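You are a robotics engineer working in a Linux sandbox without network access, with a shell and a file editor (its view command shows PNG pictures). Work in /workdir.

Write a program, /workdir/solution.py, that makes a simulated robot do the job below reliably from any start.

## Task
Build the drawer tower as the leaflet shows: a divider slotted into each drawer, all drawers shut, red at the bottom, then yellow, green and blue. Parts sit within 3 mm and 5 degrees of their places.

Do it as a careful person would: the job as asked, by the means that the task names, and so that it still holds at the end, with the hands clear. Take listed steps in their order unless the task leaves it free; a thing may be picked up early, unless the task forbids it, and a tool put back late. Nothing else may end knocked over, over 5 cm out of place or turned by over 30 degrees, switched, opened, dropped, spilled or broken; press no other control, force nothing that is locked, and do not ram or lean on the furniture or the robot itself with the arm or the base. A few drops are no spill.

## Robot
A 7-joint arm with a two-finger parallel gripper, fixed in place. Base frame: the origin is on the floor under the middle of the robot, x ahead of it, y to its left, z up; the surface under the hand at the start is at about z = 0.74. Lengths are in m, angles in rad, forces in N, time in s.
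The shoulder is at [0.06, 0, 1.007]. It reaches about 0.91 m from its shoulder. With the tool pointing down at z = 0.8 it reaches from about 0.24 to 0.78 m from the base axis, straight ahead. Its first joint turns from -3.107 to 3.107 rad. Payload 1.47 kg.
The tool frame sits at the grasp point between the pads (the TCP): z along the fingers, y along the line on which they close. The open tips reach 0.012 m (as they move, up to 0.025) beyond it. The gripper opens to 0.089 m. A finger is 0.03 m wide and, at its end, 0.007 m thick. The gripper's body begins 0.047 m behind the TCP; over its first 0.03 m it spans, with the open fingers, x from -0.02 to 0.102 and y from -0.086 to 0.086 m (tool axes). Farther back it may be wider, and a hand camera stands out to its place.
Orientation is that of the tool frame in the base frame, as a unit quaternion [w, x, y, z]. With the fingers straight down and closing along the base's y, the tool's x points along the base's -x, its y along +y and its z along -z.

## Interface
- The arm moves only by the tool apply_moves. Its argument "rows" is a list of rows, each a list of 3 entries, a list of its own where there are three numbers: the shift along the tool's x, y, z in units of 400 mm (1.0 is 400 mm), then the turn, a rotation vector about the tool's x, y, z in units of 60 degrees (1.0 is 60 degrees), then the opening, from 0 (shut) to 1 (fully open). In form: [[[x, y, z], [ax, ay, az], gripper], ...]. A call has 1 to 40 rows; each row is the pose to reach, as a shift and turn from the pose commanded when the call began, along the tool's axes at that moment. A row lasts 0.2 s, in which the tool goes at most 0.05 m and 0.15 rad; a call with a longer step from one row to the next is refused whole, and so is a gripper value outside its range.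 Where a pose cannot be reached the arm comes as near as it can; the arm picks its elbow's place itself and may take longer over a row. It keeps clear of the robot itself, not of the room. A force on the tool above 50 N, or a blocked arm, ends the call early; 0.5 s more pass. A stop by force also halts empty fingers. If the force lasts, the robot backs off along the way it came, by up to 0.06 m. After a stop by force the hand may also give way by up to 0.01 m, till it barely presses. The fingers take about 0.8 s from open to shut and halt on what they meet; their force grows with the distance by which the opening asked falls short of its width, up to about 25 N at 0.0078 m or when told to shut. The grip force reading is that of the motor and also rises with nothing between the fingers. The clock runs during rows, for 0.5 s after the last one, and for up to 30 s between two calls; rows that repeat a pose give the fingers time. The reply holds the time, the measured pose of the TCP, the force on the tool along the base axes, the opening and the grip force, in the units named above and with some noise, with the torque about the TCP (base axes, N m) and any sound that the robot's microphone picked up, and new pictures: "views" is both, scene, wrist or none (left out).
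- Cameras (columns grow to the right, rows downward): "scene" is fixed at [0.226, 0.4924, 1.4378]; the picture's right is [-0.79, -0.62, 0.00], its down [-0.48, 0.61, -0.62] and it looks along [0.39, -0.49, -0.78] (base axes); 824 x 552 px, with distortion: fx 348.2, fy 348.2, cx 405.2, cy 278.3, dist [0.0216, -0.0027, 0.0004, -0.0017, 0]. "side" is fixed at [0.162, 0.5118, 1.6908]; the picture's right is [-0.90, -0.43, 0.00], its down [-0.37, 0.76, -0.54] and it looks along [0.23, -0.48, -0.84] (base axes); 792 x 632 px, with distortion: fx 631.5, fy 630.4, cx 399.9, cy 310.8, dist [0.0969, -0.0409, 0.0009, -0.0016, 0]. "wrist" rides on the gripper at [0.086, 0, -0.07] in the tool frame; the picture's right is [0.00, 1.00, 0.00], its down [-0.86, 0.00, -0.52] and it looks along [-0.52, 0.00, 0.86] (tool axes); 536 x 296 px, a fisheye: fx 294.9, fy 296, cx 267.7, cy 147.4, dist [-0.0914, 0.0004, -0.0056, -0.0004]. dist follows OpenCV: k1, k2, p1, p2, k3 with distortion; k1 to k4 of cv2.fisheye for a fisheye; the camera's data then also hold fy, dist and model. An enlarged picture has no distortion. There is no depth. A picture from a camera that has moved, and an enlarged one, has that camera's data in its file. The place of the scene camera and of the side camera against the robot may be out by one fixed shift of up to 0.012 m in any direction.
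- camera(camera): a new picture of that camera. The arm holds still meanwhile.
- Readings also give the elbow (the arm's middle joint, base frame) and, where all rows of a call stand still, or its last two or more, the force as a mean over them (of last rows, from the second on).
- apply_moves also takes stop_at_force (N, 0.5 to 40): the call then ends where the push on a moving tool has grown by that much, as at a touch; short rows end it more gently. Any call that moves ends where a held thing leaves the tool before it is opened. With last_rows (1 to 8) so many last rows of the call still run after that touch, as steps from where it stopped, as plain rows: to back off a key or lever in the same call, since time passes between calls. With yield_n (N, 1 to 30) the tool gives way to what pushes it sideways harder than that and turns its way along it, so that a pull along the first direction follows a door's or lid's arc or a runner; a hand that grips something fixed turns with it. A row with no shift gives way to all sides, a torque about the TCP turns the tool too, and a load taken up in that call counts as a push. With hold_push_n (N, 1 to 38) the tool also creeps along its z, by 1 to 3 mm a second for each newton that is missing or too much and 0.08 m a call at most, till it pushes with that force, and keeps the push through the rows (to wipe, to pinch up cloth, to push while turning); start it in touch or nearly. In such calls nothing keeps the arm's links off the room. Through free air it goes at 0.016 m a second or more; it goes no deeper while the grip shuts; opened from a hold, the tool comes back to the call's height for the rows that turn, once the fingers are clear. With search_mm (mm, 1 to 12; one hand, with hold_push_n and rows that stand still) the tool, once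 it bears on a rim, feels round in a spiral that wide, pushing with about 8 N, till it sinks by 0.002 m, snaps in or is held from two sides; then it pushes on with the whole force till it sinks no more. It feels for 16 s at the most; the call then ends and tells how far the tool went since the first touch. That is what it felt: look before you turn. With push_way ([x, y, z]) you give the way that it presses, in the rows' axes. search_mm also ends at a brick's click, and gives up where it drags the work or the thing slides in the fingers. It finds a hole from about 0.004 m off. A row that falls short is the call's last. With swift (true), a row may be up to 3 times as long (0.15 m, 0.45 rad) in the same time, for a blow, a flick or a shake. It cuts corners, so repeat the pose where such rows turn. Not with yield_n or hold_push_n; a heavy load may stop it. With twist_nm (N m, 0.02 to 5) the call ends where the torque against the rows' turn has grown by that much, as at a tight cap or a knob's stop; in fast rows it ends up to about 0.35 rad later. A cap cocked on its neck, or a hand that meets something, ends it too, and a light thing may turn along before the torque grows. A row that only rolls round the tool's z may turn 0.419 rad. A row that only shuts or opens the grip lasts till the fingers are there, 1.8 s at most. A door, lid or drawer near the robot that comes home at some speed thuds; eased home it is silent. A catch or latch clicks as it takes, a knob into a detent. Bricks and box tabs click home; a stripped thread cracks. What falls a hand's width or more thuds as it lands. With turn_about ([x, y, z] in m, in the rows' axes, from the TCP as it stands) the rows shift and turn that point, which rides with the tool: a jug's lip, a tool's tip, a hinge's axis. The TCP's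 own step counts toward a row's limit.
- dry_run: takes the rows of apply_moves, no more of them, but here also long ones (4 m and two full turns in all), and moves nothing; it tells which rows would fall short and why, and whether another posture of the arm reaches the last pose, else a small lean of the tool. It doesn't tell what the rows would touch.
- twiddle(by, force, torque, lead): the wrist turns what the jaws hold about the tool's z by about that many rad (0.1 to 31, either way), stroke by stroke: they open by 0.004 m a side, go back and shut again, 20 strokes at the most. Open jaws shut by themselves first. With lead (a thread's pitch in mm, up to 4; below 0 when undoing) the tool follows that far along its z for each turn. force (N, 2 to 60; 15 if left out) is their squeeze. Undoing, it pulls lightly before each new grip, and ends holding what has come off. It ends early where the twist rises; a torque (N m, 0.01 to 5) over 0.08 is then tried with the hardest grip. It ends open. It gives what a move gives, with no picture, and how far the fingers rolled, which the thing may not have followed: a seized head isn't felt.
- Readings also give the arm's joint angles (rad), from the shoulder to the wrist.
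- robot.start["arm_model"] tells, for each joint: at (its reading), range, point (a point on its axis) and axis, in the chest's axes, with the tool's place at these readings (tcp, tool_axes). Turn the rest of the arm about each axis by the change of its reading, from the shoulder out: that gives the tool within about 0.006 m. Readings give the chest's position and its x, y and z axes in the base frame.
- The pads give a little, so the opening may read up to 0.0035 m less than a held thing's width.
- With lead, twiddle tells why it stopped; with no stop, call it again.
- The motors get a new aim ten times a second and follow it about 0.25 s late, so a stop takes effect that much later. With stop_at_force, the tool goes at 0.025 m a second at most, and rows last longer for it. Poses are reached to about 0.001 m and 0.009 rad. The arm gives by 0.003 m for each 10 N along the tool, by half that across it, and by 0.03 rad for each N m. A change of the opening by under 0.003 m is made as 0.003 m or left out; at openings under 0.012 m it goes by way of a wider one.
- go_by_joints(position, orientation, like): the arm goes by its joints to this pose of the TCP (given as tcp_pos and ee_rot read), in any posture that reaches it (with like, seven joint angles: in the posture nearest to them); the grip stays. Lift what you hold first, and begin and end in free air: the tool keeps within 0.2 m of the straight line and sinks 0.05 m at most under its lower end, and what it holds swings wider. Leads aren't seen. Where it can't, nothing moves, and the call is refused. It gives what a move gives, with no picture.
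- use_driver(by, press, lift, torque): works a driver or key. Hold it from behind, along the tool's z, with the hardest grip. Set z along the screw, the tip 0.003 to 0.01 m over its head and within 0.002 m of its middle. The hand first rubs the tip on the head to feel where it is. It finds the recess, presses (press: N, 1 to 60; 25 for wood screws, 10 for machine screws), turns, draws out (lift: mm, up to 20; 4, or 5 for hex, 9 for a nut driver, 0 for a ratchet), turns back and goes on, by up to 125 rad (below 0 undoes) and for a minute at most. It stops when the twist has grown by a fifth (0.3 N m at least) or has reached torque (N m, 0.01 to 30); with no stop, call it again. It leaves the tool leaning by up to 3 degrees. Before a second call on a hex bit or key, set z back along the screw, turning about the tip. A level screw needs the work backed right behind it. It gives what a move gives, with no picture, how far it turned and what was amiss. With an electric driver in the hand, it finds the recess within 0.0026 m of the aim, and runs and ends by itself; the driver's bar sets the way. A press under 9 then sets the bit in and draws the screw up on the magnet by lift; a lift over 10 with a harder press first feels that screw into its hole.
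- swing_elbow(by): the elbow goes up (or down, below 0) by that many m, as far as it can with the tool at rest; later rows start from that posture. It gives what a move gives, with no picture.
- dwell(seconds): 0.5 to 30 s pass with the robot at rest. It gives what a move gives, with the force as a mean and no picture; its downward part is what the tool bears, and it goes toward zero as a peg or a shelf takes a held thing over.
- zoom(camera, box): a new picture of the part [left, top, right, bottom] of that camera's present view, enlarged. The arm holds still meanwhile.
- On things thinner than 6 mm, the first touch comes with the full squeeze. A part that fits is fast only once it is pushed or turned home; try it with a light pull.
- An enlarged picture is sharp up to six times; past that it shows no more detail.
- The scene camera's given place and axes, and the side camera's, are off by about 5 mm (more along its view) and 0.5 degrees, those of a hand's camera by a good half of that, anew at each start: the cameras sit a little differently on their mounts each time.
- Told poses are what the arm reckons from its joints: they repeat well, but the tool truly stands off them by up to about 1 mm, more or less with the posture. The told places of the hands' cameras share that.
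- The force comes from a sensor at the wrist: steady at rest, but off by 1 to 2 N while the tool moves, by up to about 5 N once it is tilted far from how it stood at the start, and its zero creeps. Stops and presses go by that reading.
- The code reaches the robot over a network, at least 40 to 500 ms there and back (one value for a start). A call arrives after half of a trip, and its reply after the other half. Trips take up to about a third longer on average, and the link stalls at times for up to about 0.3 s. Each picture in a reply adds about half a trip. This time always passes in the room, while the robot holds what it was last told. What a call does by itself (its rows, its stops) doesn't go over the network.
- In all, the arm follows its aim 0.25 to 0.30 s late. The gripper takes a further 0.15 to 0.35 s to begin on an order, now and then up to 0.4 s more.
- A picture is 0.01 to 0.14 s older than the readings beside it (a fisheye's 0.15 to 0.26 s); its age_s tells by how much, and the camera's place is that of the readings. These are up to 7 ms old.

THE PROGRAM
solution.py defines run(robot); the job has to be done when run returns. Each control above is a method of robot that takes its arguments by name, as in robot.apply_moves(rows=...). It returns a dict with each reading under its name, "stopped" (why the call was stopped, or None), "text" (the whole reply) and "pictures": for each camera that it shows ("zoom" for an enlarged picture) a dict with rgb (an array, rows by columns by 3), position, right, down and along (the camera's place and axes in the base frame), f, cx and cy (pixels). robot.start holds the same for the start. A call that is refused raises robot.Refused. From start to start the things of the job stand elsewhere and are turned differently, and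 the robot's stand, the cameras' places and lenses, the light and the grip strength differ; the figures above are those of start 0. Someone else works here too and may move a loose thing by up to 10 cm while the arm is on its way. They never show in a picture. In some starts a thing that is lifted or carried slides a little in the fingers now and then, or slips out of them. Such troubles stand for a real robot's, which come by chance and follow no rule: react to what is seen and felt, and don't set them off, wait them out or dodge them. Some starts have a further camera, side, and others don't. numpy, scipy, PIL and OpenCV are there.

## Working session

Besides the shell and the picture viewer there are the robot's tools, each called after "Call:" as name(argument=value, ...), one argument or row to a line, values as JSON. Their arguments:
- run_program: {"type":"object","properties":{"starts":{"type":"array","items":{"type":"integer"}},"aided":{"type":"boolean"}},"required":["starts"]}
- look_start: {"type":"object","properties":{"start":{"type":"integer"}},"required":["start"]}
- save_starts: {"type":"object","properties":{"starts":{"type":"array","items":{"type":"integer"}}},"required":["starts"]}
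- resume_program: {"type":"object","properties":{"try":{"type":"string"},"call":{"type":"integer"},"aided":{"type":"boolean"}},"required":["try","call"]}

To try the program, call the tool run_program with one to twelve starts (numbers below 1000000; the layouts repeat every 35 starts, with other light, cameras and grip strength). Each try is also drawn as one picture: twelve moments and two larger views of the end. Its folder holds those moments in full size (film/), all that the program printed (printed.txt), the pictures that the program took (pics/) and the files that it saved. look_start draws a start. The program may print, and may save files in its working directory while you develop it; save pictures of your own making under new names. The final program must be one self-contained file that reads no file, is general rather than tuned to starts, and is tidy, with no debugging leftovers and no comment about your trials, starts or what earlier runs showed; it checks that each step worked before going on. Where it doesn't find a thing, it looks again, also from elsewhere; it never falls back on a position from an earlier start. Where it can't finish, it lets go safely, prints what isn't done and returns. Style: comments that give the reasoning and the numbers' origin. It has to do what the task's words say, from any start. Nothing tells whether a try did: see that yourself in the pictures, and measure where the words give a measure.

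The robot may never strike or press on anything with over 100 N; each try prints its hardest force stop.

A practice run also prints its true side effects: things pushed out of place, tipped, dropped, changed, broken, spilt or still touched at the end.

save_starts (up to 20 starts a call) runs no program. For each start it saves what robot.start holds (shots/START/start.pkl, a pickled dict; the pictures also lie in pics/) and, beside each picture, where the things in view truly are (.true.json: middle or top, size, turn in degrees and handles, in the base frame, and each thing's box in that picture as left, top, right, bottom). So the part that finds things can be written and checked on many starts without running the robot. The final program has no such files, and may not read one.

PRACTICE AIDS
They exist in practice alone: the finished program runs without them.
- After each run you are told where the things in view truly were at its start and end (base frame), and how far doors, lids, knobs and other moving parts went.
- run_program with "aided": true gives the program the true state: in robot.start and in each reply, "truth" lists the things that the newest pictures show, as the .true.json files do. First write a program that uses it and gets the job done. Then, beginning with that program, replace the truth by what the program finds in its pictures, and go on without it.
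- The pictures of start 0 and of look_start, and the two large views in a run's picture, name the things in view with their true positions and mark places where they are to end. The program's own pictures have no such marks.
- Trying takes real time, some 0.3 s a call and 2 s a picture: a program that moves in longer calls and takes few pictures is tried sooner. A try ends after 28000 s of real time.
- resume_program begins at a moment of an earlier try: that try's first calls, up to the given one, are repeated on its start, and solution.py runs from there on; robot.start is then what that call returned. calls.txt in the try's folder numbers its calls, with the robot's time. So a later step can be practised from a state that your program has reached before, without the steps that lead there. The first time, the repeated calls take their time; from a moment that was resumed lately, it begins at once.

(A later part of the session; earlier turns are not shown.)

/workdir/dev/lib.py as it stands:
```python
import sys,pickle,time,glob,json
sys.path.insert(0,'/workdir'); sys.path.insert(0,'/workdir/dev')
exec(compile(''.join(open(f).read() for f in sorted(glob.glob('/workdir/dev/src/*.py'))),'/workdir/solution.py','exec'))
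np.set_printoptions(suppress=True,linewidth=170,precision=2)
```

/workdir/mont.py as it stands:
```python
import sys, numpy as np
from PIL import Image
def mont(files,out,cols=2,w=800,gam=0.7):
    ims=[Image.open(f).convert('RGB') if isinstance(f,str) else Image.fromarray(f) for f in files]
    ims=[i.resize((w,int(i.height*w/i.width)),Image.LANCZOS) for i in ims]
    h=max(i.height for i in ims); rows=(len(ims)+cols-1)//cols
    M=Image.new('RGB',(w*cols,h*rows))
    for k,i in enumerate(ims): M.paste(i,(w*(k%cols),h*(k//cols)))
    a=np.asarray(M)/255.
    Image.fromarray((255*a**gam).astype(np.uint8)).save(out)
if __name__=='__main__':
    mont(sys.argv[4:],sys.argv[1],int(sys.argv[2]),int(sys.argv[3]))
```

```bash
cd /workdir; for r in 024 025; do n=$(grep -n "plate is no longer" runs/${r}_start5/log.txt | cut -d: -f1 | head -1); sed -n "$((n-24)),$((n))p" runs/${r}_start5/log.txt | grep "fit\|>" | cut -c1-180; done; grep -h "found" runs/025_start{0,14}/log.txt | cut -c1-100; grep -h "check " runs/01[23]_start*/log.txt runs/02[45]_start*/log.txt | awk '{split($5,a,"="); split($6,b,"="); if (b[2]>0.09) print $4, a[2]}' | sort -k1,1 -k2,2n | awk '{c[$1]++; if (c[$1]<=8) l[$1]=l[$1]" "$2} END {for (k in c) print k, c[k], l[k]}'
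```

```text
  t=264 swing j3 0.55 -> 0.55 [-0.1  0.  -0.3] 
> sight frame   ('grip', array([45.6,  0. , 42.5]), 0.0) cpu 86
    fit v[37] sight plate m=0.38 seen=0.56 f=632 d [ 0.7  0.8  0.2  0.   0.  -0. ]
> pick frame  ('grip', array([45.6,  0. , 42.5]), 0.0) cpu 86
    fit v[38] pick frame m=0.55 seen=0.67 f=601 d [-0.2 -0.2 -0.1  0.   0.  -2.2]
    fit v[38] pick frame m=0.47 seen=0.66 f=601 d [ 0.1  0.2 -0.1  0.   0.  -2. ]
    fit v[39] measure_load frame m=0.56 seen=0.44 f=408 d [-1.  -0.1  0.5  0.4 -0.  -0.1]
    fit v[39] measure_load frame m=0.55 seen=0.44 f=408 d [-0.  -0.  -0.   0.  -0.  -0.2]
    fit v[40] measure_load frame m=0.53 seen=0.45 f=406 d [-1.1  0.3 -0.8  0.4  0.   0.9]
    fit v[40] measure_load frame m=0.53 seen=0.45 f=406 d [-0.  -0.  -0.  -0.1  0.   0. ]
> build_in frame  cpu 87
    fit v[41] measure_load frame m=0.53 seen=0.45 f=408 d [-0.8 -0.5  0.2 -2.5  0.  -0.8]
    fit v[41] measure_load frame m=0.53 seen=0.45 f=408 d [-0.  -0.  -0.  -0.   0.  -0.2]
    fit v[41] check plate m=0.26 seen=0.33 f=408 d [-0.1 -2.9  0.   0.   0.   1.2]
    fit v[49] sight plate m=0.64 seen=0.56 f=632 d [ 0.3 -1.   0.1  0.   0.   4.9]
> pick frame  ('grip', array([-45.6,   0. ,  42.5]), 0.0) cpu 54
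    fit v[50] pick frame m=0.63 seen=0.69 f=598 d [0.3 0.  0.  0.  0.  2.2]
    fit v[50] pick frame m=0.56 seen=0.69 f=598 d [-0.2 -0.   0.1  0.   0.   2.6]
    fit v[51] measure_load frame m=0.63 seen=0.44 f=407 d [ 0.9  0.1  0.5 -0.5 -0.   2.7]
    fit v[51] measure_load frame m=0.64 seen=0.44 f=407 d [ 0.  -0.  -0.   0.  -0.   0.3]
    fit v[52] measure_load frame m=0.61 seen=0.44 f=404 d [ 1.1  0.1 -0.6 -1.3  0.   2.5]
    fit v[52] measure_load frame m=0.61 seen=0.44 f=404 d [ 0.  -0.  -0.   0.1 -0.   0.3]
> build_in frame  cpu 55
    fit v[53] measure_load frame m=0.62 seen=0.44 f=407 d [-0.8 -0.5  0.3  0.4  0.   2.6]
    fit v[53] measure_load frame m=0.62 seen=0.44 f=407 d [-0.   0.   0.   0.2  0.   0.5]
    fit v[53] check plate m=0.35 seen=0.27 f=407 d [0.1 0.  0.  0.  0.  1. ]
    fit v[54] measure_load frame m=0.61 seen=0.44 f=408 d [-0.8  0.3 -0.5  0.4  0.   3.3]
    fit v[54] measure_load frame m=0.61 seen=0.44 f=408 d [-0.  -0.   0.   0.  -0.   0.3]
    fit v[54] check plate m=0.32 seen=0.31 f=408 d [ 2.  -1.2  0.   0.   0.  -3.7]
PRINT found w 0.42 m 0.55 n 0.53 s 0.41 c 0.02 k 2.0 tilt 0.54 [399. 170. 795.]
PRINT found w 0.49 m 0.55 n 0.58 s 0.62 c 0.02 k 2.0 tilt 0.54 [399. 170. 795.]
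PRINT found w 0.47 m 0.65 n 0.66 s 0.56 c 0.16 k 2.0 tilt 0.34 [ 675. -163.  778.]
PRINT found w 0.46 m 0.59 n 0.70 s 0.33 c 0.04 k 2.0 tilt 0.01 [329.  29. 764.]
PRINT found w 0.42 m 0.66 n 0.70 s 0.37 c 0.19 k 2.0 tilt 0.01 [425.  46. 758.]
PRINT found w 0.46 m 0.65 n 0.69 s 0.75 c 0.28 k 2.0 tilt 0.00 [425.  46. 757.]
PRINT found w 0.54 m 0.66 n 0.61 s 0.54 c 0.01 k 2.0 tilt 0.44 [576. -27. 781.]
PRINT found w 0.47 m 0.61 n 0.66 s 0.55 c 0.12 k 2.0 tilt 1.57 [ 677. -275.  780.]
PRINT found w 0.47 m 0.64 n 0.71 s 0.73 c 0.26 k 2.0 tilt 0.19 [ 653. -319.  767.]
PRINT found w 0.54 m 0.70 n 0.74 s 0.72 c 0.21 k 2.0 tilt 0.30 [ 501. -149.  776.]
plate 32  0.26 0.32 0.35 0.35 0.39 0.42 0.42 0.43
frame 45  0.39 0.40 0.41 0.42 0.44 0.45 0.46 0.46
drawer 60  0.55 0.59 0.64 0.66 0.66 0.69 0.69 0.69
```

```bash
cd /workdir/dev; cat ov.py | head -40; python3 ov.py 024_start5 37 41; cp ../m1.png ../m2.png; python3 ov.py 025_start5 49 54; cd ..; python3 -c "
import cv2,numpy as np
cv2.imwrite('m1.png',np.vstack([cv2.imread('m2.png'),cv2.imread('m1.png')]))"; grep -h "sight plate" runs/01[1-9]_start*/log.txt runs/02[45]_start*/log.txt | awk '{print $5}' | sort | tr '\n' ' '
```

```text
from lib import *
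from mont import mont
def mkview(r,M=None):
    rgb=cv2.imdecode(r['jpg'],1); t=r['told']
    v=View(dict(rgb=rgb,f=r['f'],cx=r['centre'][0],cy=r['centre'][1],right=t[:3,0],down=t[:3,1],along=t[:3,2],position=t[:3,3]),r['tool'],r['width'],r['M'] if M is None else M); return v
def draw(r,up=2,raw=False):
    v=mkview(r); im=(255*(v.rgb/255.)**.6).astype(np.uint8); im=cv2.resize(im,None,fx=up,fy=up,interpolation=cv2.INTER_CUBIC)
    last={}
    for f in r['fits']:
        if f[0] not in last or f[4]>last[f[0]][4]: last[f[0]]=f
    ths=[Thing(n,Shape(b,[0],pitch=1.5*MM),T) for n,b,T0,T,m in last.values()]
    for t,c in zip([] if raw else ths,[(255,0,255),(0,255,255),(255,255,0)]):
        P=apply(t.T,t.shape.points); s=v.shows(P,ths)
        for u in (v.project(P[s])+.5)*up-.5: cv2.circle(im,tuple(np.rint(u*8).astype(int)),6,c,-1,cv2.LINE_AA,3)
    cv2.putText(im,f"{r['id']} {r['by']}",(5,25),0,.9,(255,255,255),2)
    return im
if __name__=='__main__':
    V=pickle.load(open(glob.glob(f'/workdir/runs/{sys.argv[1]}')[0]+'/views.pkl','rb')); ids=sys.argv[2:]
    mont([draw(V[int(i.rstrip('r'))],raw=i.endswith('r')) for i in ids],'/workdir/m1.png',2 if len(ids)<=4 else 3,560 if len(ids)<=4 else 480,1)
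m=0.38 m=0.54 m=0.55 m=0.57 m=0.58 m=0.59 m=0.59 m=0.61 m=0.62 m=0.62 m=0.64 m=0.65 m=0.66 m=0.68 m=0.68 m=0.69 m=0.69 m=0.69 m=0.69 m=0.71 m=0.75 m=0.76 m=0.76 m=0.76 m=0.78 m=0.78 m=0.79 m=0.79 
```

View /workdir/m1.png

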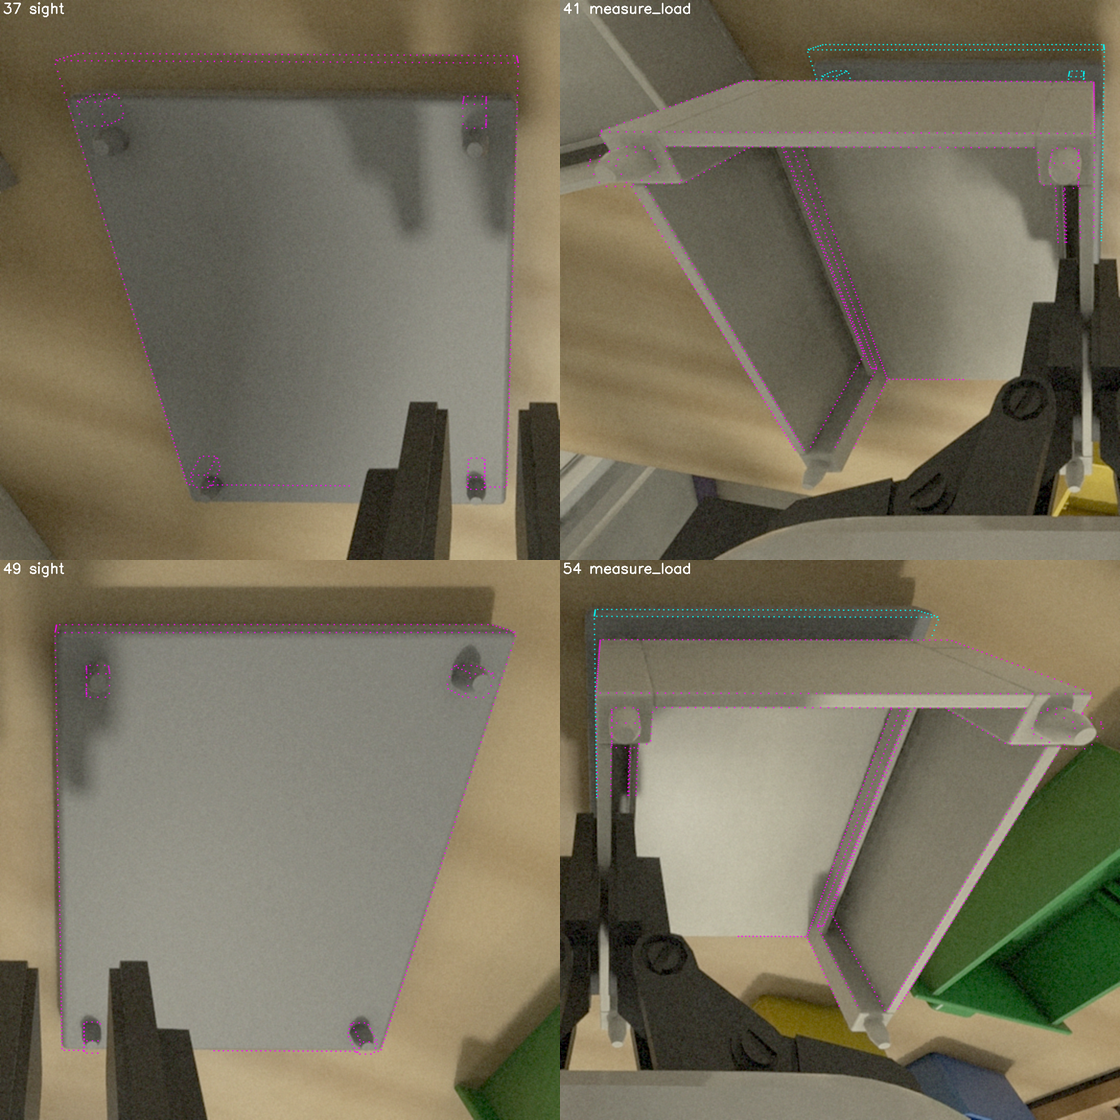

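```bash
cd /workdir/dev; wc -l src/*.py; cat src/10_geometry.py
```

```text
   265 src/10_geometry.py
   396 src/20_vision.py
   164 src/25_fallen.py
   304 src/30_arm.py
   198 src/40_plan.py
   149 src/45_rescue.py
   673 src/50_job.py
  2149 total
"""Builds the drawer tower: on the foot plate, four times frame, drawer and divider, then the cover.

Every part is modelled as a few boxes. The hand camera finds the parts by matching the edges of
these models, and measures each part again in the fingers. A small planner picks a grip that the
arm can reach both on the table and at the tower. Parts are lowered by touch and checked by sight.
Lengths are in m, save for the tables of dimensions, which are in mm.
"""
import itertools
from contextlib import suppress
from functools import lru_cache

import cv2
import numpy as np
from scipy import fft
from scipy.spatial.transform import Rotation

MM = 1e-3
TABLE = 0.74                     # height of the table top, as given for the job
UP = np.array([0.0, 0.0, 1.0])
inv = np.linalg.inv
norm = np.linalg.norm


class Trouble(Exception):
    """A step did not work; the text says what was seen or felt."""


# ---------------------------------------------------------------- poses (4 x 4 matrices)

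def pose(position=(0, 0, 0), turn=(0, 0, 0)):
    """A pose from a position and a rotation vector or matrix."""
    T = np.eye(4)
    T[:3, :3] = turn if np.ndim(turn) == 2 else Rotation.from_rotvec(turn).as_matrix()
    T[:3, 3] = position
    return T


def flat(x, y, z, yaw):
    return pose((x, y, z), (0, 0, yaw))


def downward(position, yaw, lean=0.0):
    """Fingers down, the camera towards yaw, the tips swung towards the camera's side by lean."""
    return pose(position, (0, 0, yaw)) @ pose(turn=(np.pi, 0, 0)) @ pose(turn=(0, lean, 0))


def raised(T, height):
    return pose((0, 0, height)) @ T


def levelled(T, z):
    """The nearest level pose, at the height z."""
    return flat(*T[:2, 3], z, yaw_of(T))


def apply(T, points):
    return points @ T[:3, :3].T + T[:3, 3]


def turn_of(T):
    return Rotation.from_matrix(T[:3, :3]).as_rotvec()


def yaw_of(T):
    return np.arctan2(T[1, 0], T[0, 0])


def tilt_of(T):
    return np.arccos(np.clip(T[2, 2], -1, 1))


def unit(vectors):
    return vectors / (norm(vectors, axis=-1, keepdims=True) + 1e-12)


def wrap(angle):
    return (angle + np.pi) % (2 * np.pi) - np.pi


def gap(A, B):
    """Distance and angle between two poses."""
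    D = inv(A) @ B
    return norm(D[:3, 3]), norm(turn_of(D))


def twist(v):
    """The pose for a small shift v[:3] and turn v[3:]."""
    return pose(v[:3], v[3:])


# ---------------------------------------------------------------- shapes

def mirror_x(box):
    return [box, [-box[1], -box[0], *box[2:]]]


def mirror_y(box):
    return [box, [*box[:2], -box[3], -box[2], *box[4:]]]


def corners(box):
    return [b for half in mirror_x(box) for b in mirror_y(half)]


class Solid:
    """A union of boxes, each given as x0, x1, y0, y1, z0, z1 in mm."""

    def __init__(self, boxes):
        self.boxes = boxes
        limits = np.array(boxes, float).reshape(-1, 3, 2) * MM
        self.lo, self.hi = limits[:, :, 0], limits[:, :, 1]
        low, high = self.lo.min(0), self.hi.max(0)
        self.middle, self.size = (low + high) / 2, high - low
        self.radius = norm(self.size) / 2
        self.hull = np.array(list(itertools.product(*zip(low, high))))

    def contains(self, points):
        return ((points[:, None] > self.lo) & (points[:, None] < self.hi)).all(2).any(1)

    def distance(self, points):
        """Distance of each point from the solid; below zero inside it."""
        out = np.maximum(self.lo - points[:, None], points[:, None] - self.hi)
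        return (norm(np.maximum(out, 0), axis=2) + np.minimum(out.max(2), 0)).min(1)

    def entry(self, eye, rays):
        """How far along each ray the solid begins, in lengths of that ray; inf where it misses."""
        rays = np.where(np.abs(rays) < 1e-9, 1e-9, rays)[:, None]
        a, b = (self.lo - eye) / rays, (self.hi - eye) / rays
        first, last = np.minimum(a, b).max(2), np.maximum(a, b).min(2)
        return np.where((first < last) & (last > 0), first, np.inf).min(1)

    def skin(self, pitch):
        """Points on the faces of the boxes, at most pitch apart."""
        points = []
        for lo, hi in zip(self.lo, self.hi):
            axes = [np.linspace(a, b, int(np.ceil((b - a) / pitch)) + 1) for a, b in zip(lo, hi)]
            grid = np.stack(np.meshgrid(*axes), -1).reshape(-1, 3)
            points.append(grid[((grid == lo) | (grid == hi)).any(1)])
        return np.vstack(points)


class Shape(Solid):
    """A part's model: its boxes, points along their edges, and the heights of its rims (mm).

    Pegs are round, so their boxes take up room but give no edges. The body is the box that
    makes its main corners.
    """

    def __init__(self, boxes, rims, pegs=(), body=None, two_way=False, pitch=3 * MM):
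        super().__init__([*boxes, *pegs])
        self.body = Solid([body] if body else boxes).hull
        self.rims = np.array(rims) * MM
        self.two_way = two_way               # looks the same after half a turn
        points, ways = [], []
        for lo, hi in zip(self.lo[:len(boxes)], self.hi):
            for axis in range(3):
                count = max(3, int((hi[axis] - lo[axis]) / pitch))
                along = lo[axis] + (np.arange(count) + 0.5) / count * (hi[axis] - lo[axis])
                u, v = (axis + 1) % 3, (axis + 2) % 3
                for a, b in itertools.product((lo[u], hi[u]), (lo[v], hi[v])):
                    line = np.zeros((count, 3))
                    line[:, axis], line[:, u], line[:, v] = along, a, b
                    points.append(line)
                    ways += [axis] * count
        points, ways, axes = np.vstack(points), np.array(ways), np.eye(3)
        # A true edge has matter in one or three of the four quarters round it; a seam has two.
        filled = sum(self.contains(points + 0.2 * MM * (a * axes[(ways + 1) % 3] + b * axes[(ways + 2) % 3]))
                     .astype(int) for a, b in itertools.product((-1, 1), repeat=2))
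        keep = filled % 2 == 1
        self.points, self.ways, self.convex = points[keep], axes[ways[keep]], filled[keep] == 1
        self.surface = self.skin(8 * MM)


# The dimensions were measured on enlarged hand-camera pictures of the parts, to about 0.2 mm.
# Each origin is on the underside; the front is towards -y. A drawer's origin is the point that
# lies over the middle of its frame when it is shut.
PLATE = Shape([[-51, 51, -63, 63, 0, 10.6]], [10.6],                    # up to its bevel; it is 12 thick
              corners([39, 44, 51, 56, 10.6, 19]), two_way=True)
FRAME = Shape(corners([36.1, 47, 48.1, 59, 0, 40]) + mirror_x([44.1, 47, -48.1, 48.1, 0, 40])
              + [[-36.1, 36.1, 56.1, 59, 0, 40], [-36.1, 36.1, -59, 56.1, 0, 3]]
              + mirror_x([36.1, 38.3, -48.1, 48.1, 0, 6.6]), [40], corners([39, 44, 51, 56, 40, 47]))
DRAWER = Shape(mirror_x([32.4, 35.3, -59, 54.6, 0, 32.8])
               + [[-32.4, 32.4, 51.7, 54.6, 0, 32.8], [-32.4, 32.4, -59, 51.7, 0, 2.8],
                  [-43.6, 43.6, -61.7, -59, 0, 34.8], [-11.7, 11.7, -78.8, -61.7, 10.3, 24.2]]
               + mirror_x([28.8, 32.4, 2.0, 5.1, 2.8, 29.7]) + mirror_x([28.8, 32.4, -4.1, -1.0, 2.8, 29.7]),
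               [33.8], body=[-35.3, 35.3, -59, 54.6, 0, 32.8])
DIVIDER = Shape([[-31.6, 31.6, -1.2, 1.2, 0, 28]], [28], two_way=True, pitch=1 * MM)
COVER = Shape([[-47, 47, -59, 59, 0, 11], [-2, 2, -56, 56, 11, 28]]
              + mirror_x([44.3, 47, -59, 59, 11, 18.9]) + mirror_y([-44.3, 44.3, 56.2, 59, 11, 18.9]),
              [18.9, 28], body=[-47, 47, -59, 59, 0, 18.9], two_way=True)
BLOCK_SLOTS = (-54, -18, 18, 54)            # y of the slots in the dividers' block
# The leaflet is an A3 sheet, taken as its four ruled rows; its easel is all the room behind it.
LEAFLET = Shape([[-210, 210, 0, 0.5, a + 0.5, b - 0.5] for a, b in ((0, 97), (97, 183), (183, 270), (270, 299))],
                [0, 97, 183, 270, 299], pitch=6 * MM)
EASEL = Solid([[-210, 210, 0, 160, -5, 300]])
LEAFLET_LEAN = pose((0, 0, 5 * MM), (-np.radians(30), 0, 0))


def same_poses(shape, T):
    """The poses in which a part looks and fits just as it does at T."""
    poses = [T, T @ flat(0, 0, 0, np.pi)] if shape.two_way else [T]
    return poses + ([U @ pose((0, 0, shape.size[2]), (np.pi, 0, 0)) for U in poses] if shape is DIVIDER else [])


def alike(shape, A, B, distance, angle):
    return any(d < distance and a < angle for d, a in (gap(A, T) for T in same_poses(shape, B)))


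@lru_cache(None)
def block_with(slots):
    """The block with dividers in these slots."""
    return Shape([[-42, 42, -72, 72, 0, 12.6]] + [[-31.6, 31.6, y - 1.2, y + 1.2, 12.6, 32] for y in slots],
                 [12.6, 32] if slots else [12.6], two_way=set(slots) == {-y for y in slots})


TIP_BY_OPENING = ([0, 12.7, 26.7, 44, 70.8, 88.8], [24.3, 25, 24.6, 23.4, 18, 12.2])
FULL_OPENING = 0.0888


def tip_reach(opening):
    """How far the tips stand out beyond the TCP; measured by touching the table."""
    return np.interp(opening / MM, *TIP_BY_OPENING) * MM


@lru_cache(None)
def hand(opening_mm):
    """The gripper in the tool frame, from its given outline and from pictures of it."""
    y, tip = opening_mm / 2, tip_reach(opening_mm * MM) / MM
    link = 57 + 0.36 * opening_mm
    return Solid(mirror_y([-15, 15, y, y + 7.5, tip - 42, tip])              # pads
                 + mirror_y([-8, 8, y + 7, y + 14.5, tip - 42, tip - 8])     # their backs
                 + mirror_y([-14, 14, y, y + 22, -47, tip - 42])             # knuckles
                 + [[-7, 7, -link, link, -90, tip - 55], [-27, 27, -55, 55, -150, -47]])


# The camera with its bracket, the box opposite it, and the flange.
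HAND_FITTINGS = Solid([[66, 103, -22, 22, -92, -52], [30, 80, -10, 10, -118, -80],
                       [-55, -27, -18, 18, -112, -70], [-40, 40, -40, 40, -200, -120]])


@lru_cache(None)
def hand_points(opening_mm):
    """Points all over the hand, and the room each needs: little for the fingers, known best."""
    gripper = hand(opening_mm)
    fingers = Solid(gripper.boxes[:4]).skin(8 * MM)
    rest = np.vstack([Solid(gripper.boxes[4:]).skin(18 * MM), HAND_FITTINGS.skin(18 * MM)])
    return np.vstack([fingers, rest]), np.r_[np.full(len(fingers), 2 * MM), np.full(len(rest), 8 * MM)]


class Thing:
    """A part or a piece of furniture with its pose, as last seen."""

    def __init__(self, name, shape, T):
        self.name, self.shape, self.T = name, shape, T
        self.fell_at = None              # where to search again, while this pose is a doubtful find

    @property
    def middle(self):
        return apply(self.T, self.shape.middle)

    @property
    def standing(self):
        """Whether it stands upright on the table itself."""
        return tilt_of(self.T) < 0.035 and self.T[2, 3] < TABLE + 2.5 * MM
```

```bash
cd /workdir/dev; cat src/20_vision.py
```

```text
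# ---------------------------------------------------------------- pictures and edge fitting

def camera_pose(picture):
    axes = np.array([picture['right'], picture['down'], picture['along']]).T
    return pose(picture['position'], Rotation.from_matrix(axes).as_matrix())


class View:
    """An enlarged (so undistorted) picture of the hand camera."""

    def __init__(self, picture, tool, opening, mount_error):
        self.rgb = picture['rgb']
        self.f, self.centre = picture['f'], np.array([picture['cx'], picture['cy']])
        self.told = camera_pose(picture)
        self.T = self.told @ mount_error
        self.tool = tool
        # The square root evens out edges in light and in shade; the blur takes off the grain.
        root = 16 * np.sqrt(self.rgb.astype(np.float32) + 4)
        self.image = cv2.GaussianBlur(root, (0, 0), 0.8)
        self.grain = max(0.4, float(np.median(norm(self.image[:, 2:] - self.image[:, :-2], axis=2))))
        self.open = self._past_hand(opening)

    def _past_hand(self, opening, cell=4):
        """Which pixels the gripper leaves free, with a margin of two cells."""
        rows, cols = self.rgb.shape[:2]
        v, u = np.mgrid[cell / 2:rows:cell, cell / 2:cols:cell]
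        camera = inv(self.tool) @ self.T
        rays = np.c_[(np.c_[u.ravel(), v.ravel()] - self.centre) / self.f, np.ones(u.size)]
        hit = hand(int(round(opening / MM))).entry(camera[:3, 3], rays @ camera[:3, :3].T) < np.inf
        hit = cv2.dilate(hit.reshape(u.shape).astype(np.uint8), np.ones((5, 5), np.uint8))
        hit[[0, -1]] = hit[:, [0, -1]] = 1
        return cv2.resize(hit, (cols, rows), interpolation=cv2.INTER_NEAREST) == 0

    @property
    def eye(self):
        return self.T[:3, 3]

    def project(self, points):
        local = apply(inv(self.T), points)
        return local[:, :2] / np.maximum(local[:, 2:], 1e-3) * self.f + self.centre

    def shows(self, points, blockers):
        """Which points are in the picture and hidden by neither the hand nor a blocker."""
        last = np.array(self.open.shape[::-1]) - 1
        u, v = np.clip(np.round(self.project(points)), 0, last).astype(int).T
        seen = self.open[v, u] & (apply(inv(self.T), points)[:, 2] > 0.02)
        for thing in blockers:
            index = np.flatnonzero(seen)
            rays = points[index] - self.eye
            length = norm(rays, axis=1)
            to_middle = thing.middle - self.eye
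            near = norm(np.cross(rays, to_middle), axis=1) < thing.shape.radius * length
            if near.any():
                back = inv(thing.T)
                entry = thing.shape.entry(apply(back, self.eye), rays[near] @ back[:3, :3].T)
                seen[index[near]] = entry > 1 - 0.6 * MM / length[near]
        return seen

    def sample(self, uv):
        uv = uv.astype(np.float32)
        return cv2.remap(self.image, uv[..., 0], uv[..., 1], cv2.INTER_LINEAR, borderMode=cv2.BORDER_REPLICATE)

    def to_plane(self, picture, grid):
        """The picture as seen on a level plane; grid takes (column, row, 1) to that plane's points."""
        back = inv(self.T)
        lens = np.array([[self.f, 0, self.centre[0]], [0, self.f, self.centre[1]], [0, 0, 1]])
        H = lens @ (back[:3, :3] @ grid + np.outer(back[:3, 3], UP))
        return cv2.warpPerspective(picture, H, MAP_SIZE, flags=cv2.INTER_LINEAR | cv2.WARP_INVERSE_MAP)


class Edges:
    """A model's visible edge points in one view, with the colour steps found across each of them."""

    def __init__(self, view, shape, T, blockers, reach):
        points = apply(T, shape.points)
        seen = view.shows(points, [Thing('', shape, T), *blockers])
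        self.points, self.convex = points[seen], shape.convex[seen]
        self.count = len(self.points)
        if not self.count:
            return
        uv = view.project(self.points)
        along = view.project(self.points + 0.1 * MM * shape.ways[seen] @ T[:3, :3].T) - uv
        along /= norm(along, axis=1)[:, None] + 1e-12
        across = np.c_[along[:, 1], -along[:, 0]]
        # Pixels across the edge for each metre that the point moves along the base axes.
        local = apply(inv(view.T), self.points)
        self.scale = view.f / local[:, 2]
        slope = np.c_[across, -(across * local[:, :2]).sum(1) / local[:, 2]]
        self.slope = self.scale[:, None] * slope @ view.T[:3, :3].T
        half = int(np.clip(reach * np.median(self.scale), 3, 60)) + 2
        steps = np.arange(-half, half + 0.1, 0.5)
        line = uv[:, None] + steps[:, None] * across[:, None]
        left, middle, right = (view.sample(line + k * along[:, None]) for k in (-1.5, 0, 1.5))
        mean = (left + middle + right) / 3
        step = norm(mean[:, 2:] - mean[:, :-2], axis=2)
        # What changes along the edge instead of across it is grain, or another edge that crosses.
        step = np.maximum(step - norm(right - left, axis=2)[:, 1:-1] / 4 - 0.3 * view.grain, 0)
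        self.offsets, self.step = steps[1:-1], step
        self.strength = step / (step + 2.5 + view.grain)

    def motion(self, about):
        """Pixels across the edge for a shift and a turn about a point, along the base axes."""
        return np.c_[self.slope, np.cross(self.points - about, self.slope)]

    def nearest(self, reach):
        """Offset (pixels) and strength of the best edge within about that reach of each point."""
        s, rows = self.step, np.arange(self.count)
        spread = np.maximum(reach * self.scale, 1.2)[:, None]
        peak = (s[:, 1:-1] >= s[:, 2:]) & (s[:, 1:-1] > s[:, :-2])
        worth = peak * self.strength[:, 1:-1] * np.exp(-(self.offsets[1:-1] / spread) ** 2)
        i = worth.argmax(1) + 1
        a, b, c = s[rows, i - 1], s[rows, i], s[rows, i + 1]
        offset = self.offsets[i] + np.clip(0.25 * (a - c) / np.minimum(a - 2 * b + c, -1e-6), -0.5, 0.5)
        return offset, self.strength[rows, i] * (worth.max(1) > 0.02)


def freedoms(shifts, turns, axes=np.eye(3), lever=np.zeros(3)):
    """The motions a fit may use: columns of shift and turn, each as long as the doubt about it.

    The turns go round a pivot, from which lever leads to the middle of the part.
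    """
    basis = np.zeros((6, 6))
    basis[:3, :3], basis[3:, 3:] = axes * shifts, axes * turns
    basis[:3, 3:] = np.cross(basis[3:, 3:].T, lever).T
    return basis[:, np.r_[shifts, turns] > 0]


def on_level(shift, turn):
    return freedoms([shift, shift, 0], [0, 0, turn])


def any_way(shift, turn):
    return freedoms([shift] * 3, [turn] * 3)


def moved(T, about, motion):
    return pose(about + motion[:3], motion[3:]) @ pose(-about) @ T


def coarse_motion(edges, about, basis, smear):
    """The motion within the basis that lays most edge points on colour steps.

    Walls 3 mm thick give parallel edges that would trap a mere descent, so the whole range is
    tried first, with the steps smeared to the width of the search's mesh.
    """
    tables = []
    for e in edges:
        keep = slice(None, None, max(1, sum(x.count for x in edges) // 400))
        width = 2 * int(smear * np.median(e.scale)) + 1
        wide = cv2.dilate(e.strength[keep], np.ones((1, width), np.uint8))
        tables.append((0.5 * (wide + cv2.blur(e.strength[keep], (width, 1))), 2 * e.motion(about)[keep] @ basis))

    def worth(trials):
        total = -0.002 * sum(len(t) for t, _ in tables) * (trials ** 2).sum(1)
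        for table, gain in tables:
            last = table.shape[1] - 1
            column = np.clip(np.rint(gain @ trials.T + last / 2), 0, last).astype(int)
            total = total + np.take_along_axis(table, column, 1).sum(0)
        return total

    dice, n = np.random.default_rng(0), basis.shape[1]
    trials = np.vstack([np.zeros(n), dice.uniform(-1, 1, (2000, n)), dice.normal(0, 0.25, (500, n))])
    for spread in (0.2, 0.1, 0.05, 0.025):
        best = trials[np.argsort(-worth(trials))[:20]]
        trials = np.vstack([best, np.repeat(best, 25, 0) + dice.normal(0, spread, (500, n))])
    return basis @ trials[worth(trials).argmax()]


class Fit:
    """A model's pose fitted to the edges in some views.

    match is the mean strength of the colour steps right on its convex edges (0 to 1), and seen
    the number of edge points in view, as a share of all that the model has.
    """

    def __init__(self, shape, T, views, basis, blockers=()):
        self.T, self.match, self.seen = T, 0.0, 0.0
        span = norm(np.abs(basis[:3]).sum(1)) * 0.8 + norm(np.abs(basis[3:]).sum(1)) * shape.radius * 0.6

        def look(reach):
            edges = [Edges(view, shape, self.T, blockers, reach) for view in views]
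            return [e for e in edges if e.count >= 8], apply(self.T, shape.middle)

        edges, about = look(span)
        if not edges:
            return
        total = coarse_motion(edges, about, basis, span / 20)
        self.T = moved(T, about, total)
        total = np.linalg.lstsq(basis, total, rcond=None)[0]
        for reach in (1.2 * MM, 0.8 * MM, 0.5 * MM, 0.4 * MM):
            edges, about = look(2 * reach)
            if not edges:
                return
            gain = np.vstack([e.motion(about) for e in edges]) @ basis
            offset, strength = np.hstack([e.nearest(reach) for e in edges])
            slack = np.maximum(np.hstack([e.scale for e in edges]) * reach / 2, 0.5)
            change = robust_solve(gain, offset, strength, slack, total)
            self.T, total = moved(self.T, about, basis @ change), total + change
        hit = strength * (np.abs(offset - gain @ change) < 2 * slack)
        convex = np.hstack([e.convex for e in edges])
        self.match = hit[convex].mean() if convex.any() else 0.0
        self.seen = convex.sum() / shape.convex.sum()


def robust_solve(gain, offset, strength, slack, so_far, rounds=5):
    """Least squares that discounts strays; the unknowns are in units of their prior doubt."""
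    change = np.zeros(gain.shape[1])
    for _ in range(rounds):
        # Neighbours on one edge share their errors, so ten points count as one.
        weight = 0.1 * strength / slack ** 2 / (1 + ((offset - gain @ change) / slack) ** 2)
        change = np.linalg.solve(gain.T @ (gain * weight[:, None]) + np.eye(len(change)),
                                 gain.T @ (weight * offset) - so_far)
    return change


def calibrate(views, things, mount_error):
    """The hand camera's true place on its mount, from things that several views show.

    The told place is off by a few mm. Such an error moves a thing differently in views that are
    turned differently, so it can be solved for along with the things' places on the table. In the
    first round each thing is fitted to each view alone, so that the right edges are paired.
    """
    doubt = np.diag([3 * MM, 3 * MM, 5 * MM, 0.006, 0.006, 0.006])
    basis = on_level(8 * MM, 0.05)
    for first, reach in ((True, 1.2 * MM), (False, 1.2 * MM), (False, 0.8 * MM), (False, 0.5 * MM), (False, 0.5 * MM)):
        gains, found, scales = [], [], []
        for (k, thing), view in itertools.product(enumerate(things), views):
            others, T = [t for t in things if t is not thing], thing.T
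            if first:
                alone = Fit(thing.shape, T, [view], basis, others)
                if alone.match < 0.3 or alone.seen < 0.25:
                    continue
                T = alone.T
            e = Edges(view, thing.shape, T, others, 2 * reach)
            if e.count >= 8:
                motion = e.motion(thing.middle)
                gain = np.zeros((e.count, 6 + 3 * len(things)))
                gain[:, :6] = -e.motion(view.eye) @ np.kron(np.eye(2), view.T[:3, :3]) @ doubt
                gain[:, 6 + 3 * k:9 + 3 * k] = motion @ basis
                offset, strength = e.nearest(reach)
                offset += motion @ np.r_[apply(T, thing.shape.middle) - thing.middle, turn_of(T @ inv(thing.T))]
                gains.append(gain)
                found.append((offset, strength))
                scales.append(e.scale)
        if not gains:
            raise Trouble('the parts are not seen well enough to calibrate the hand camera')
        so_far = np.r_[inv(doubt) @ np.r_[mount_error[:3, 3], turn_of(mount_error)], np.zeros(3 * len(things))]
        change = robust_solve(np.vstack(gains), *np.hstack(found),
                              np.maximum(np.hstack(scales) * reach / 2, 0.5), so_far, rounds=15 if first else 5)
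        mount_error = mount_error @ twist(doubt @ change[:6])
        for view in views:
            view.T = view.told @ mount_error
        for thing, part in zip(things, change[6:].reshape(-1, 3)):
            thing.T = moved(thing.T, thing.middle, basis @ part)
    return mount_error


# ---------------------------------------------------------------- finding things on the table

CELL = 2.5 * MM
MAP_CORNER, MAP_SIZE = np.array([0.1, -0.8]), (440, 640)       # all that the arm can reach, and more


def map_grid(z):
    return np.array([[CELL, 0, MAP_CORNER[0]], [0, CELL, MAP_CORNER[1]], [0, 0, z]])


def edge_spectrum(views, z):
    """The Fourier transform of the edges on the level plane at z.

    An edge is a complex number: its strength, and twice its direction. Edges at that height fall
    on the same cells in all views, while those at other heights smear out.
    """
    total, weight = 0, 0.3
    for view in views:
        image = view.to_plane(view.image, map_grid(z))
        valid = cv2.erode((view.to_plane(view.open.astype(np.float32), map_grid(z)) > 0.99).astype(np.float32),
                          np.ones((3, 3), np.uint8))
        gx, gy = (cv2.Sobel(image, -1, a, 1 - a, scale=1 / 8) for a in (1, 0))
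        real, imag = (gx * gx - gy * gy).sum(2), 2 * (gx * gy).sum(2)
        size = np.hypot(real, imag) ** 0.5
        total = total + np.dstack([real, imag]) * (valid / (size * (size + 4) + 1e-6))[..., None]
        weight = weight + valid
    edges = cv2.GaussianBlur(total / weight[..., None], (0, 0), 0.7)
    return fft.fft2(edges[..., 0] + 1j * edges[..., 1])


def rim_places(views, shape, count, allowed, stance=np.eye(4), yaws=None):
    """The poses on the table at which a shape's level rims match the edge maps best."""
    points, ways = apply(stance, shape.points), shape.ways @ stance[:3, :3].T
    levels = []
    for rim in shape.rims:
        on = (np.abs(shape.points[:, 2] - rim) < 1.1 * MM) & (np.abs(ways[:, 2]) < 0.01) & shape.convex
        levels.append((points[on] @ [1, 1j, 0], ways[on] @ [1, 1j, 0],
                       edge_spectrum(views, TABLE + points[on, 2].mean())))
    if yaws is None:
        yaws = np.radians(np.arange(0, 180 if shape.two_way else 360, 5))
    best, best_yaw = np.zeros(MAP_SIZE[::-1]), np.zeros(MAP_SIZE[::-1])
    for yaw in yaws:
        turn, product = np.exp(1j * yaw), 0
        for spots, directions, spectrum in levels:
            cells, kernel = spots * turn / CELL, np.zeros(MAP_SIZE[::-1], np.complex64)
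            np.add.at(kernel, (np.rint(cells.imag).astype(int), np.rint(cells.real).astype(int)),
                      -(directions * turn) ** 2)
            product = product + spectrum * fft.fft2(kernel).conj()
        score = fft.ifft2(product).real * allowed
        best_yaw[score > best] = yaw
        best = np.maximum(best, score)
    places = []
    while len(places) < count and best.max() > 0:
        row, column = np.unravel_index(best.argmax(), best.shape)
        places.append(flat(*(map_grid(TABLE) @ [column, row, 1]), best_yaw[row, column]) @ stance)
        cv2.circle(best, (int(column), int(row)), int(0.03 / CELL), 0, -1)
    return places


def free_cells(things):
    """The cells of the map where the middle of a part could lie, given what stands there."""
    rows, columns = np.indices(MAP_SIZE[::-1]).reshape(2, -1)
    points = np.c_[columns, rows, np.ones(len(rows))] @ map_grid(TABLE + 5 * MM).T
    free = norm(points[:, :2], axis=1) < 1.1
    for thing in things:
        near = free & (norm(points - thing.middle, axis=1) < thing.shape.radius + 0.02)
        free[near] = thing.shape.distance(apply(inv(thing.T), points[near])) > 0.02
    return free.reshape(MAP_SIZE[::-1])


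def find_leaflet(views):
    """The leaflet faces the robot; its ruled lines tell it from the table's edges."""
    places = rim_places(views, LEAFLET, 6, free_cells([]), LEAFLET_LEAN, np.radians(np.arange(-135, -45, 2)))
    fits = [Fit(LEAFLET, T, views, freedoms([0.04, 0.006, 0], [0, 0, 0.03], flat(0, 0, 0, yaw_of(T))[:3, :3]))
            for T in places]
    best = max(fits, key=lambda fit: fit.match * min(fit.seen, 1))
    if best.match < 0.2:
        raise Trouble('the leaflet is not to be seen, so the arm cannot keep clear of it')
    return Thing('leaflet', EASEL, best.T)


# The parts' colours in the hand camera. Only their hues are compared, as the light differs.
COLOURS = {'plate': (89, 86, 74), 'frame': (113, 104, 81), 'cover': (126, 117, 91), 'block': (89, 67, 43),
           'divider': (48, 45, 40), 'red drawer': (104, 32, 21), 'yellow drawer': (120, 94, 18),
           'green drawer': (36, 69, 28), 'blue drawer': (42, 52, 72)}


def hue(colour):
    return np.log(colour) - np.log(colour).mean(-1, keepdims=True)


def colours_at(points, views, blockers):
    """The colours of those of the points that the views show."""
    samples = [np.zeros((0, 3))]
    for view in views:
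        u, v = np.round(view.project(points[view.shows(points, blockers)])).astype(int).T
        samples.append(view.rgb[v, u])
    samples = np.vstack(samples)
    return samples + 4 if len(samples) else np.ones((1, 3))


def overlap(a, b):
    """Whether two things would take up the same piece of table."""
    if norm(a.middle - b.middle) > a.shape.radius + b.shape.radius:
        return False
    local = apply(inv(a.T) @ b.T, b.shape.surface) - a.shape.middle
    return (np.abs(local[:, :2]) < a.shape.size[:2] / 2 - 0.012).all(1).any()


def either_way(shape, T, views, basis, blockers):
    """The better fit of a part and of the same part turned by half a turn, which looks much alike."""
    turned = T @ pose((0, -4.5 * MM if shape is DRAWER else 0, 0), (0, 0, np.pi))
    return max((Fit(shape, U, views, basis, blockers) for U in ([T] if shape.two_way else [T, turned])),
               key=lambda fit: fit.match)


def find_parts(views, wanted, fixed, before=()):
    """Those of the wanted parts, given as (name, shape), that the views show upright on the table.

    The places of things seen before are tried along with those that the edges suggest.
    """
    allowed, candidates = free_cells(fixed), []
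    for shape in dict.fromkeys(shape for _, shape in wanted):
        names = [name for name, its in wanted if its is shape]
        # The plate's plain outline also fits the frames and the cover, so it needs more tries.
        places = rim_places(views, shape, len(names) + (7 if shape is PLATE else 3), allowed)
        for T in places + [levelled(thing.T, TABLE) for thing in before if thing.shape is shape]:
            fit = either_way(shape, T, views, on_level(6 * MM, 0.07), fixed)
            seen = hue(np.median(colours_at(apply(fit.T, shape.surface), views, [Thing('', shape, fit.T), *fixed]), 0))
            for name in set(names):
                worth = fit.match * min(1, 2 * fit.seen) - 0.25 * norm(seen - hue(COLOURS[name]))
                candidates.append((worth, Thing(name, shape, fit.T)))
    found, missing = [], [name for name, _ in wanted]
    for worth, thing in sorted(candidates, key=lambda c: (c[1].shape is PLATE, -c[0])):
        if worth > 0.2 and thing.name in missing and not any(overlap(thing, other) for other in found):
            found.append(thing)
            missing.remove(thing.name)
    return found
```

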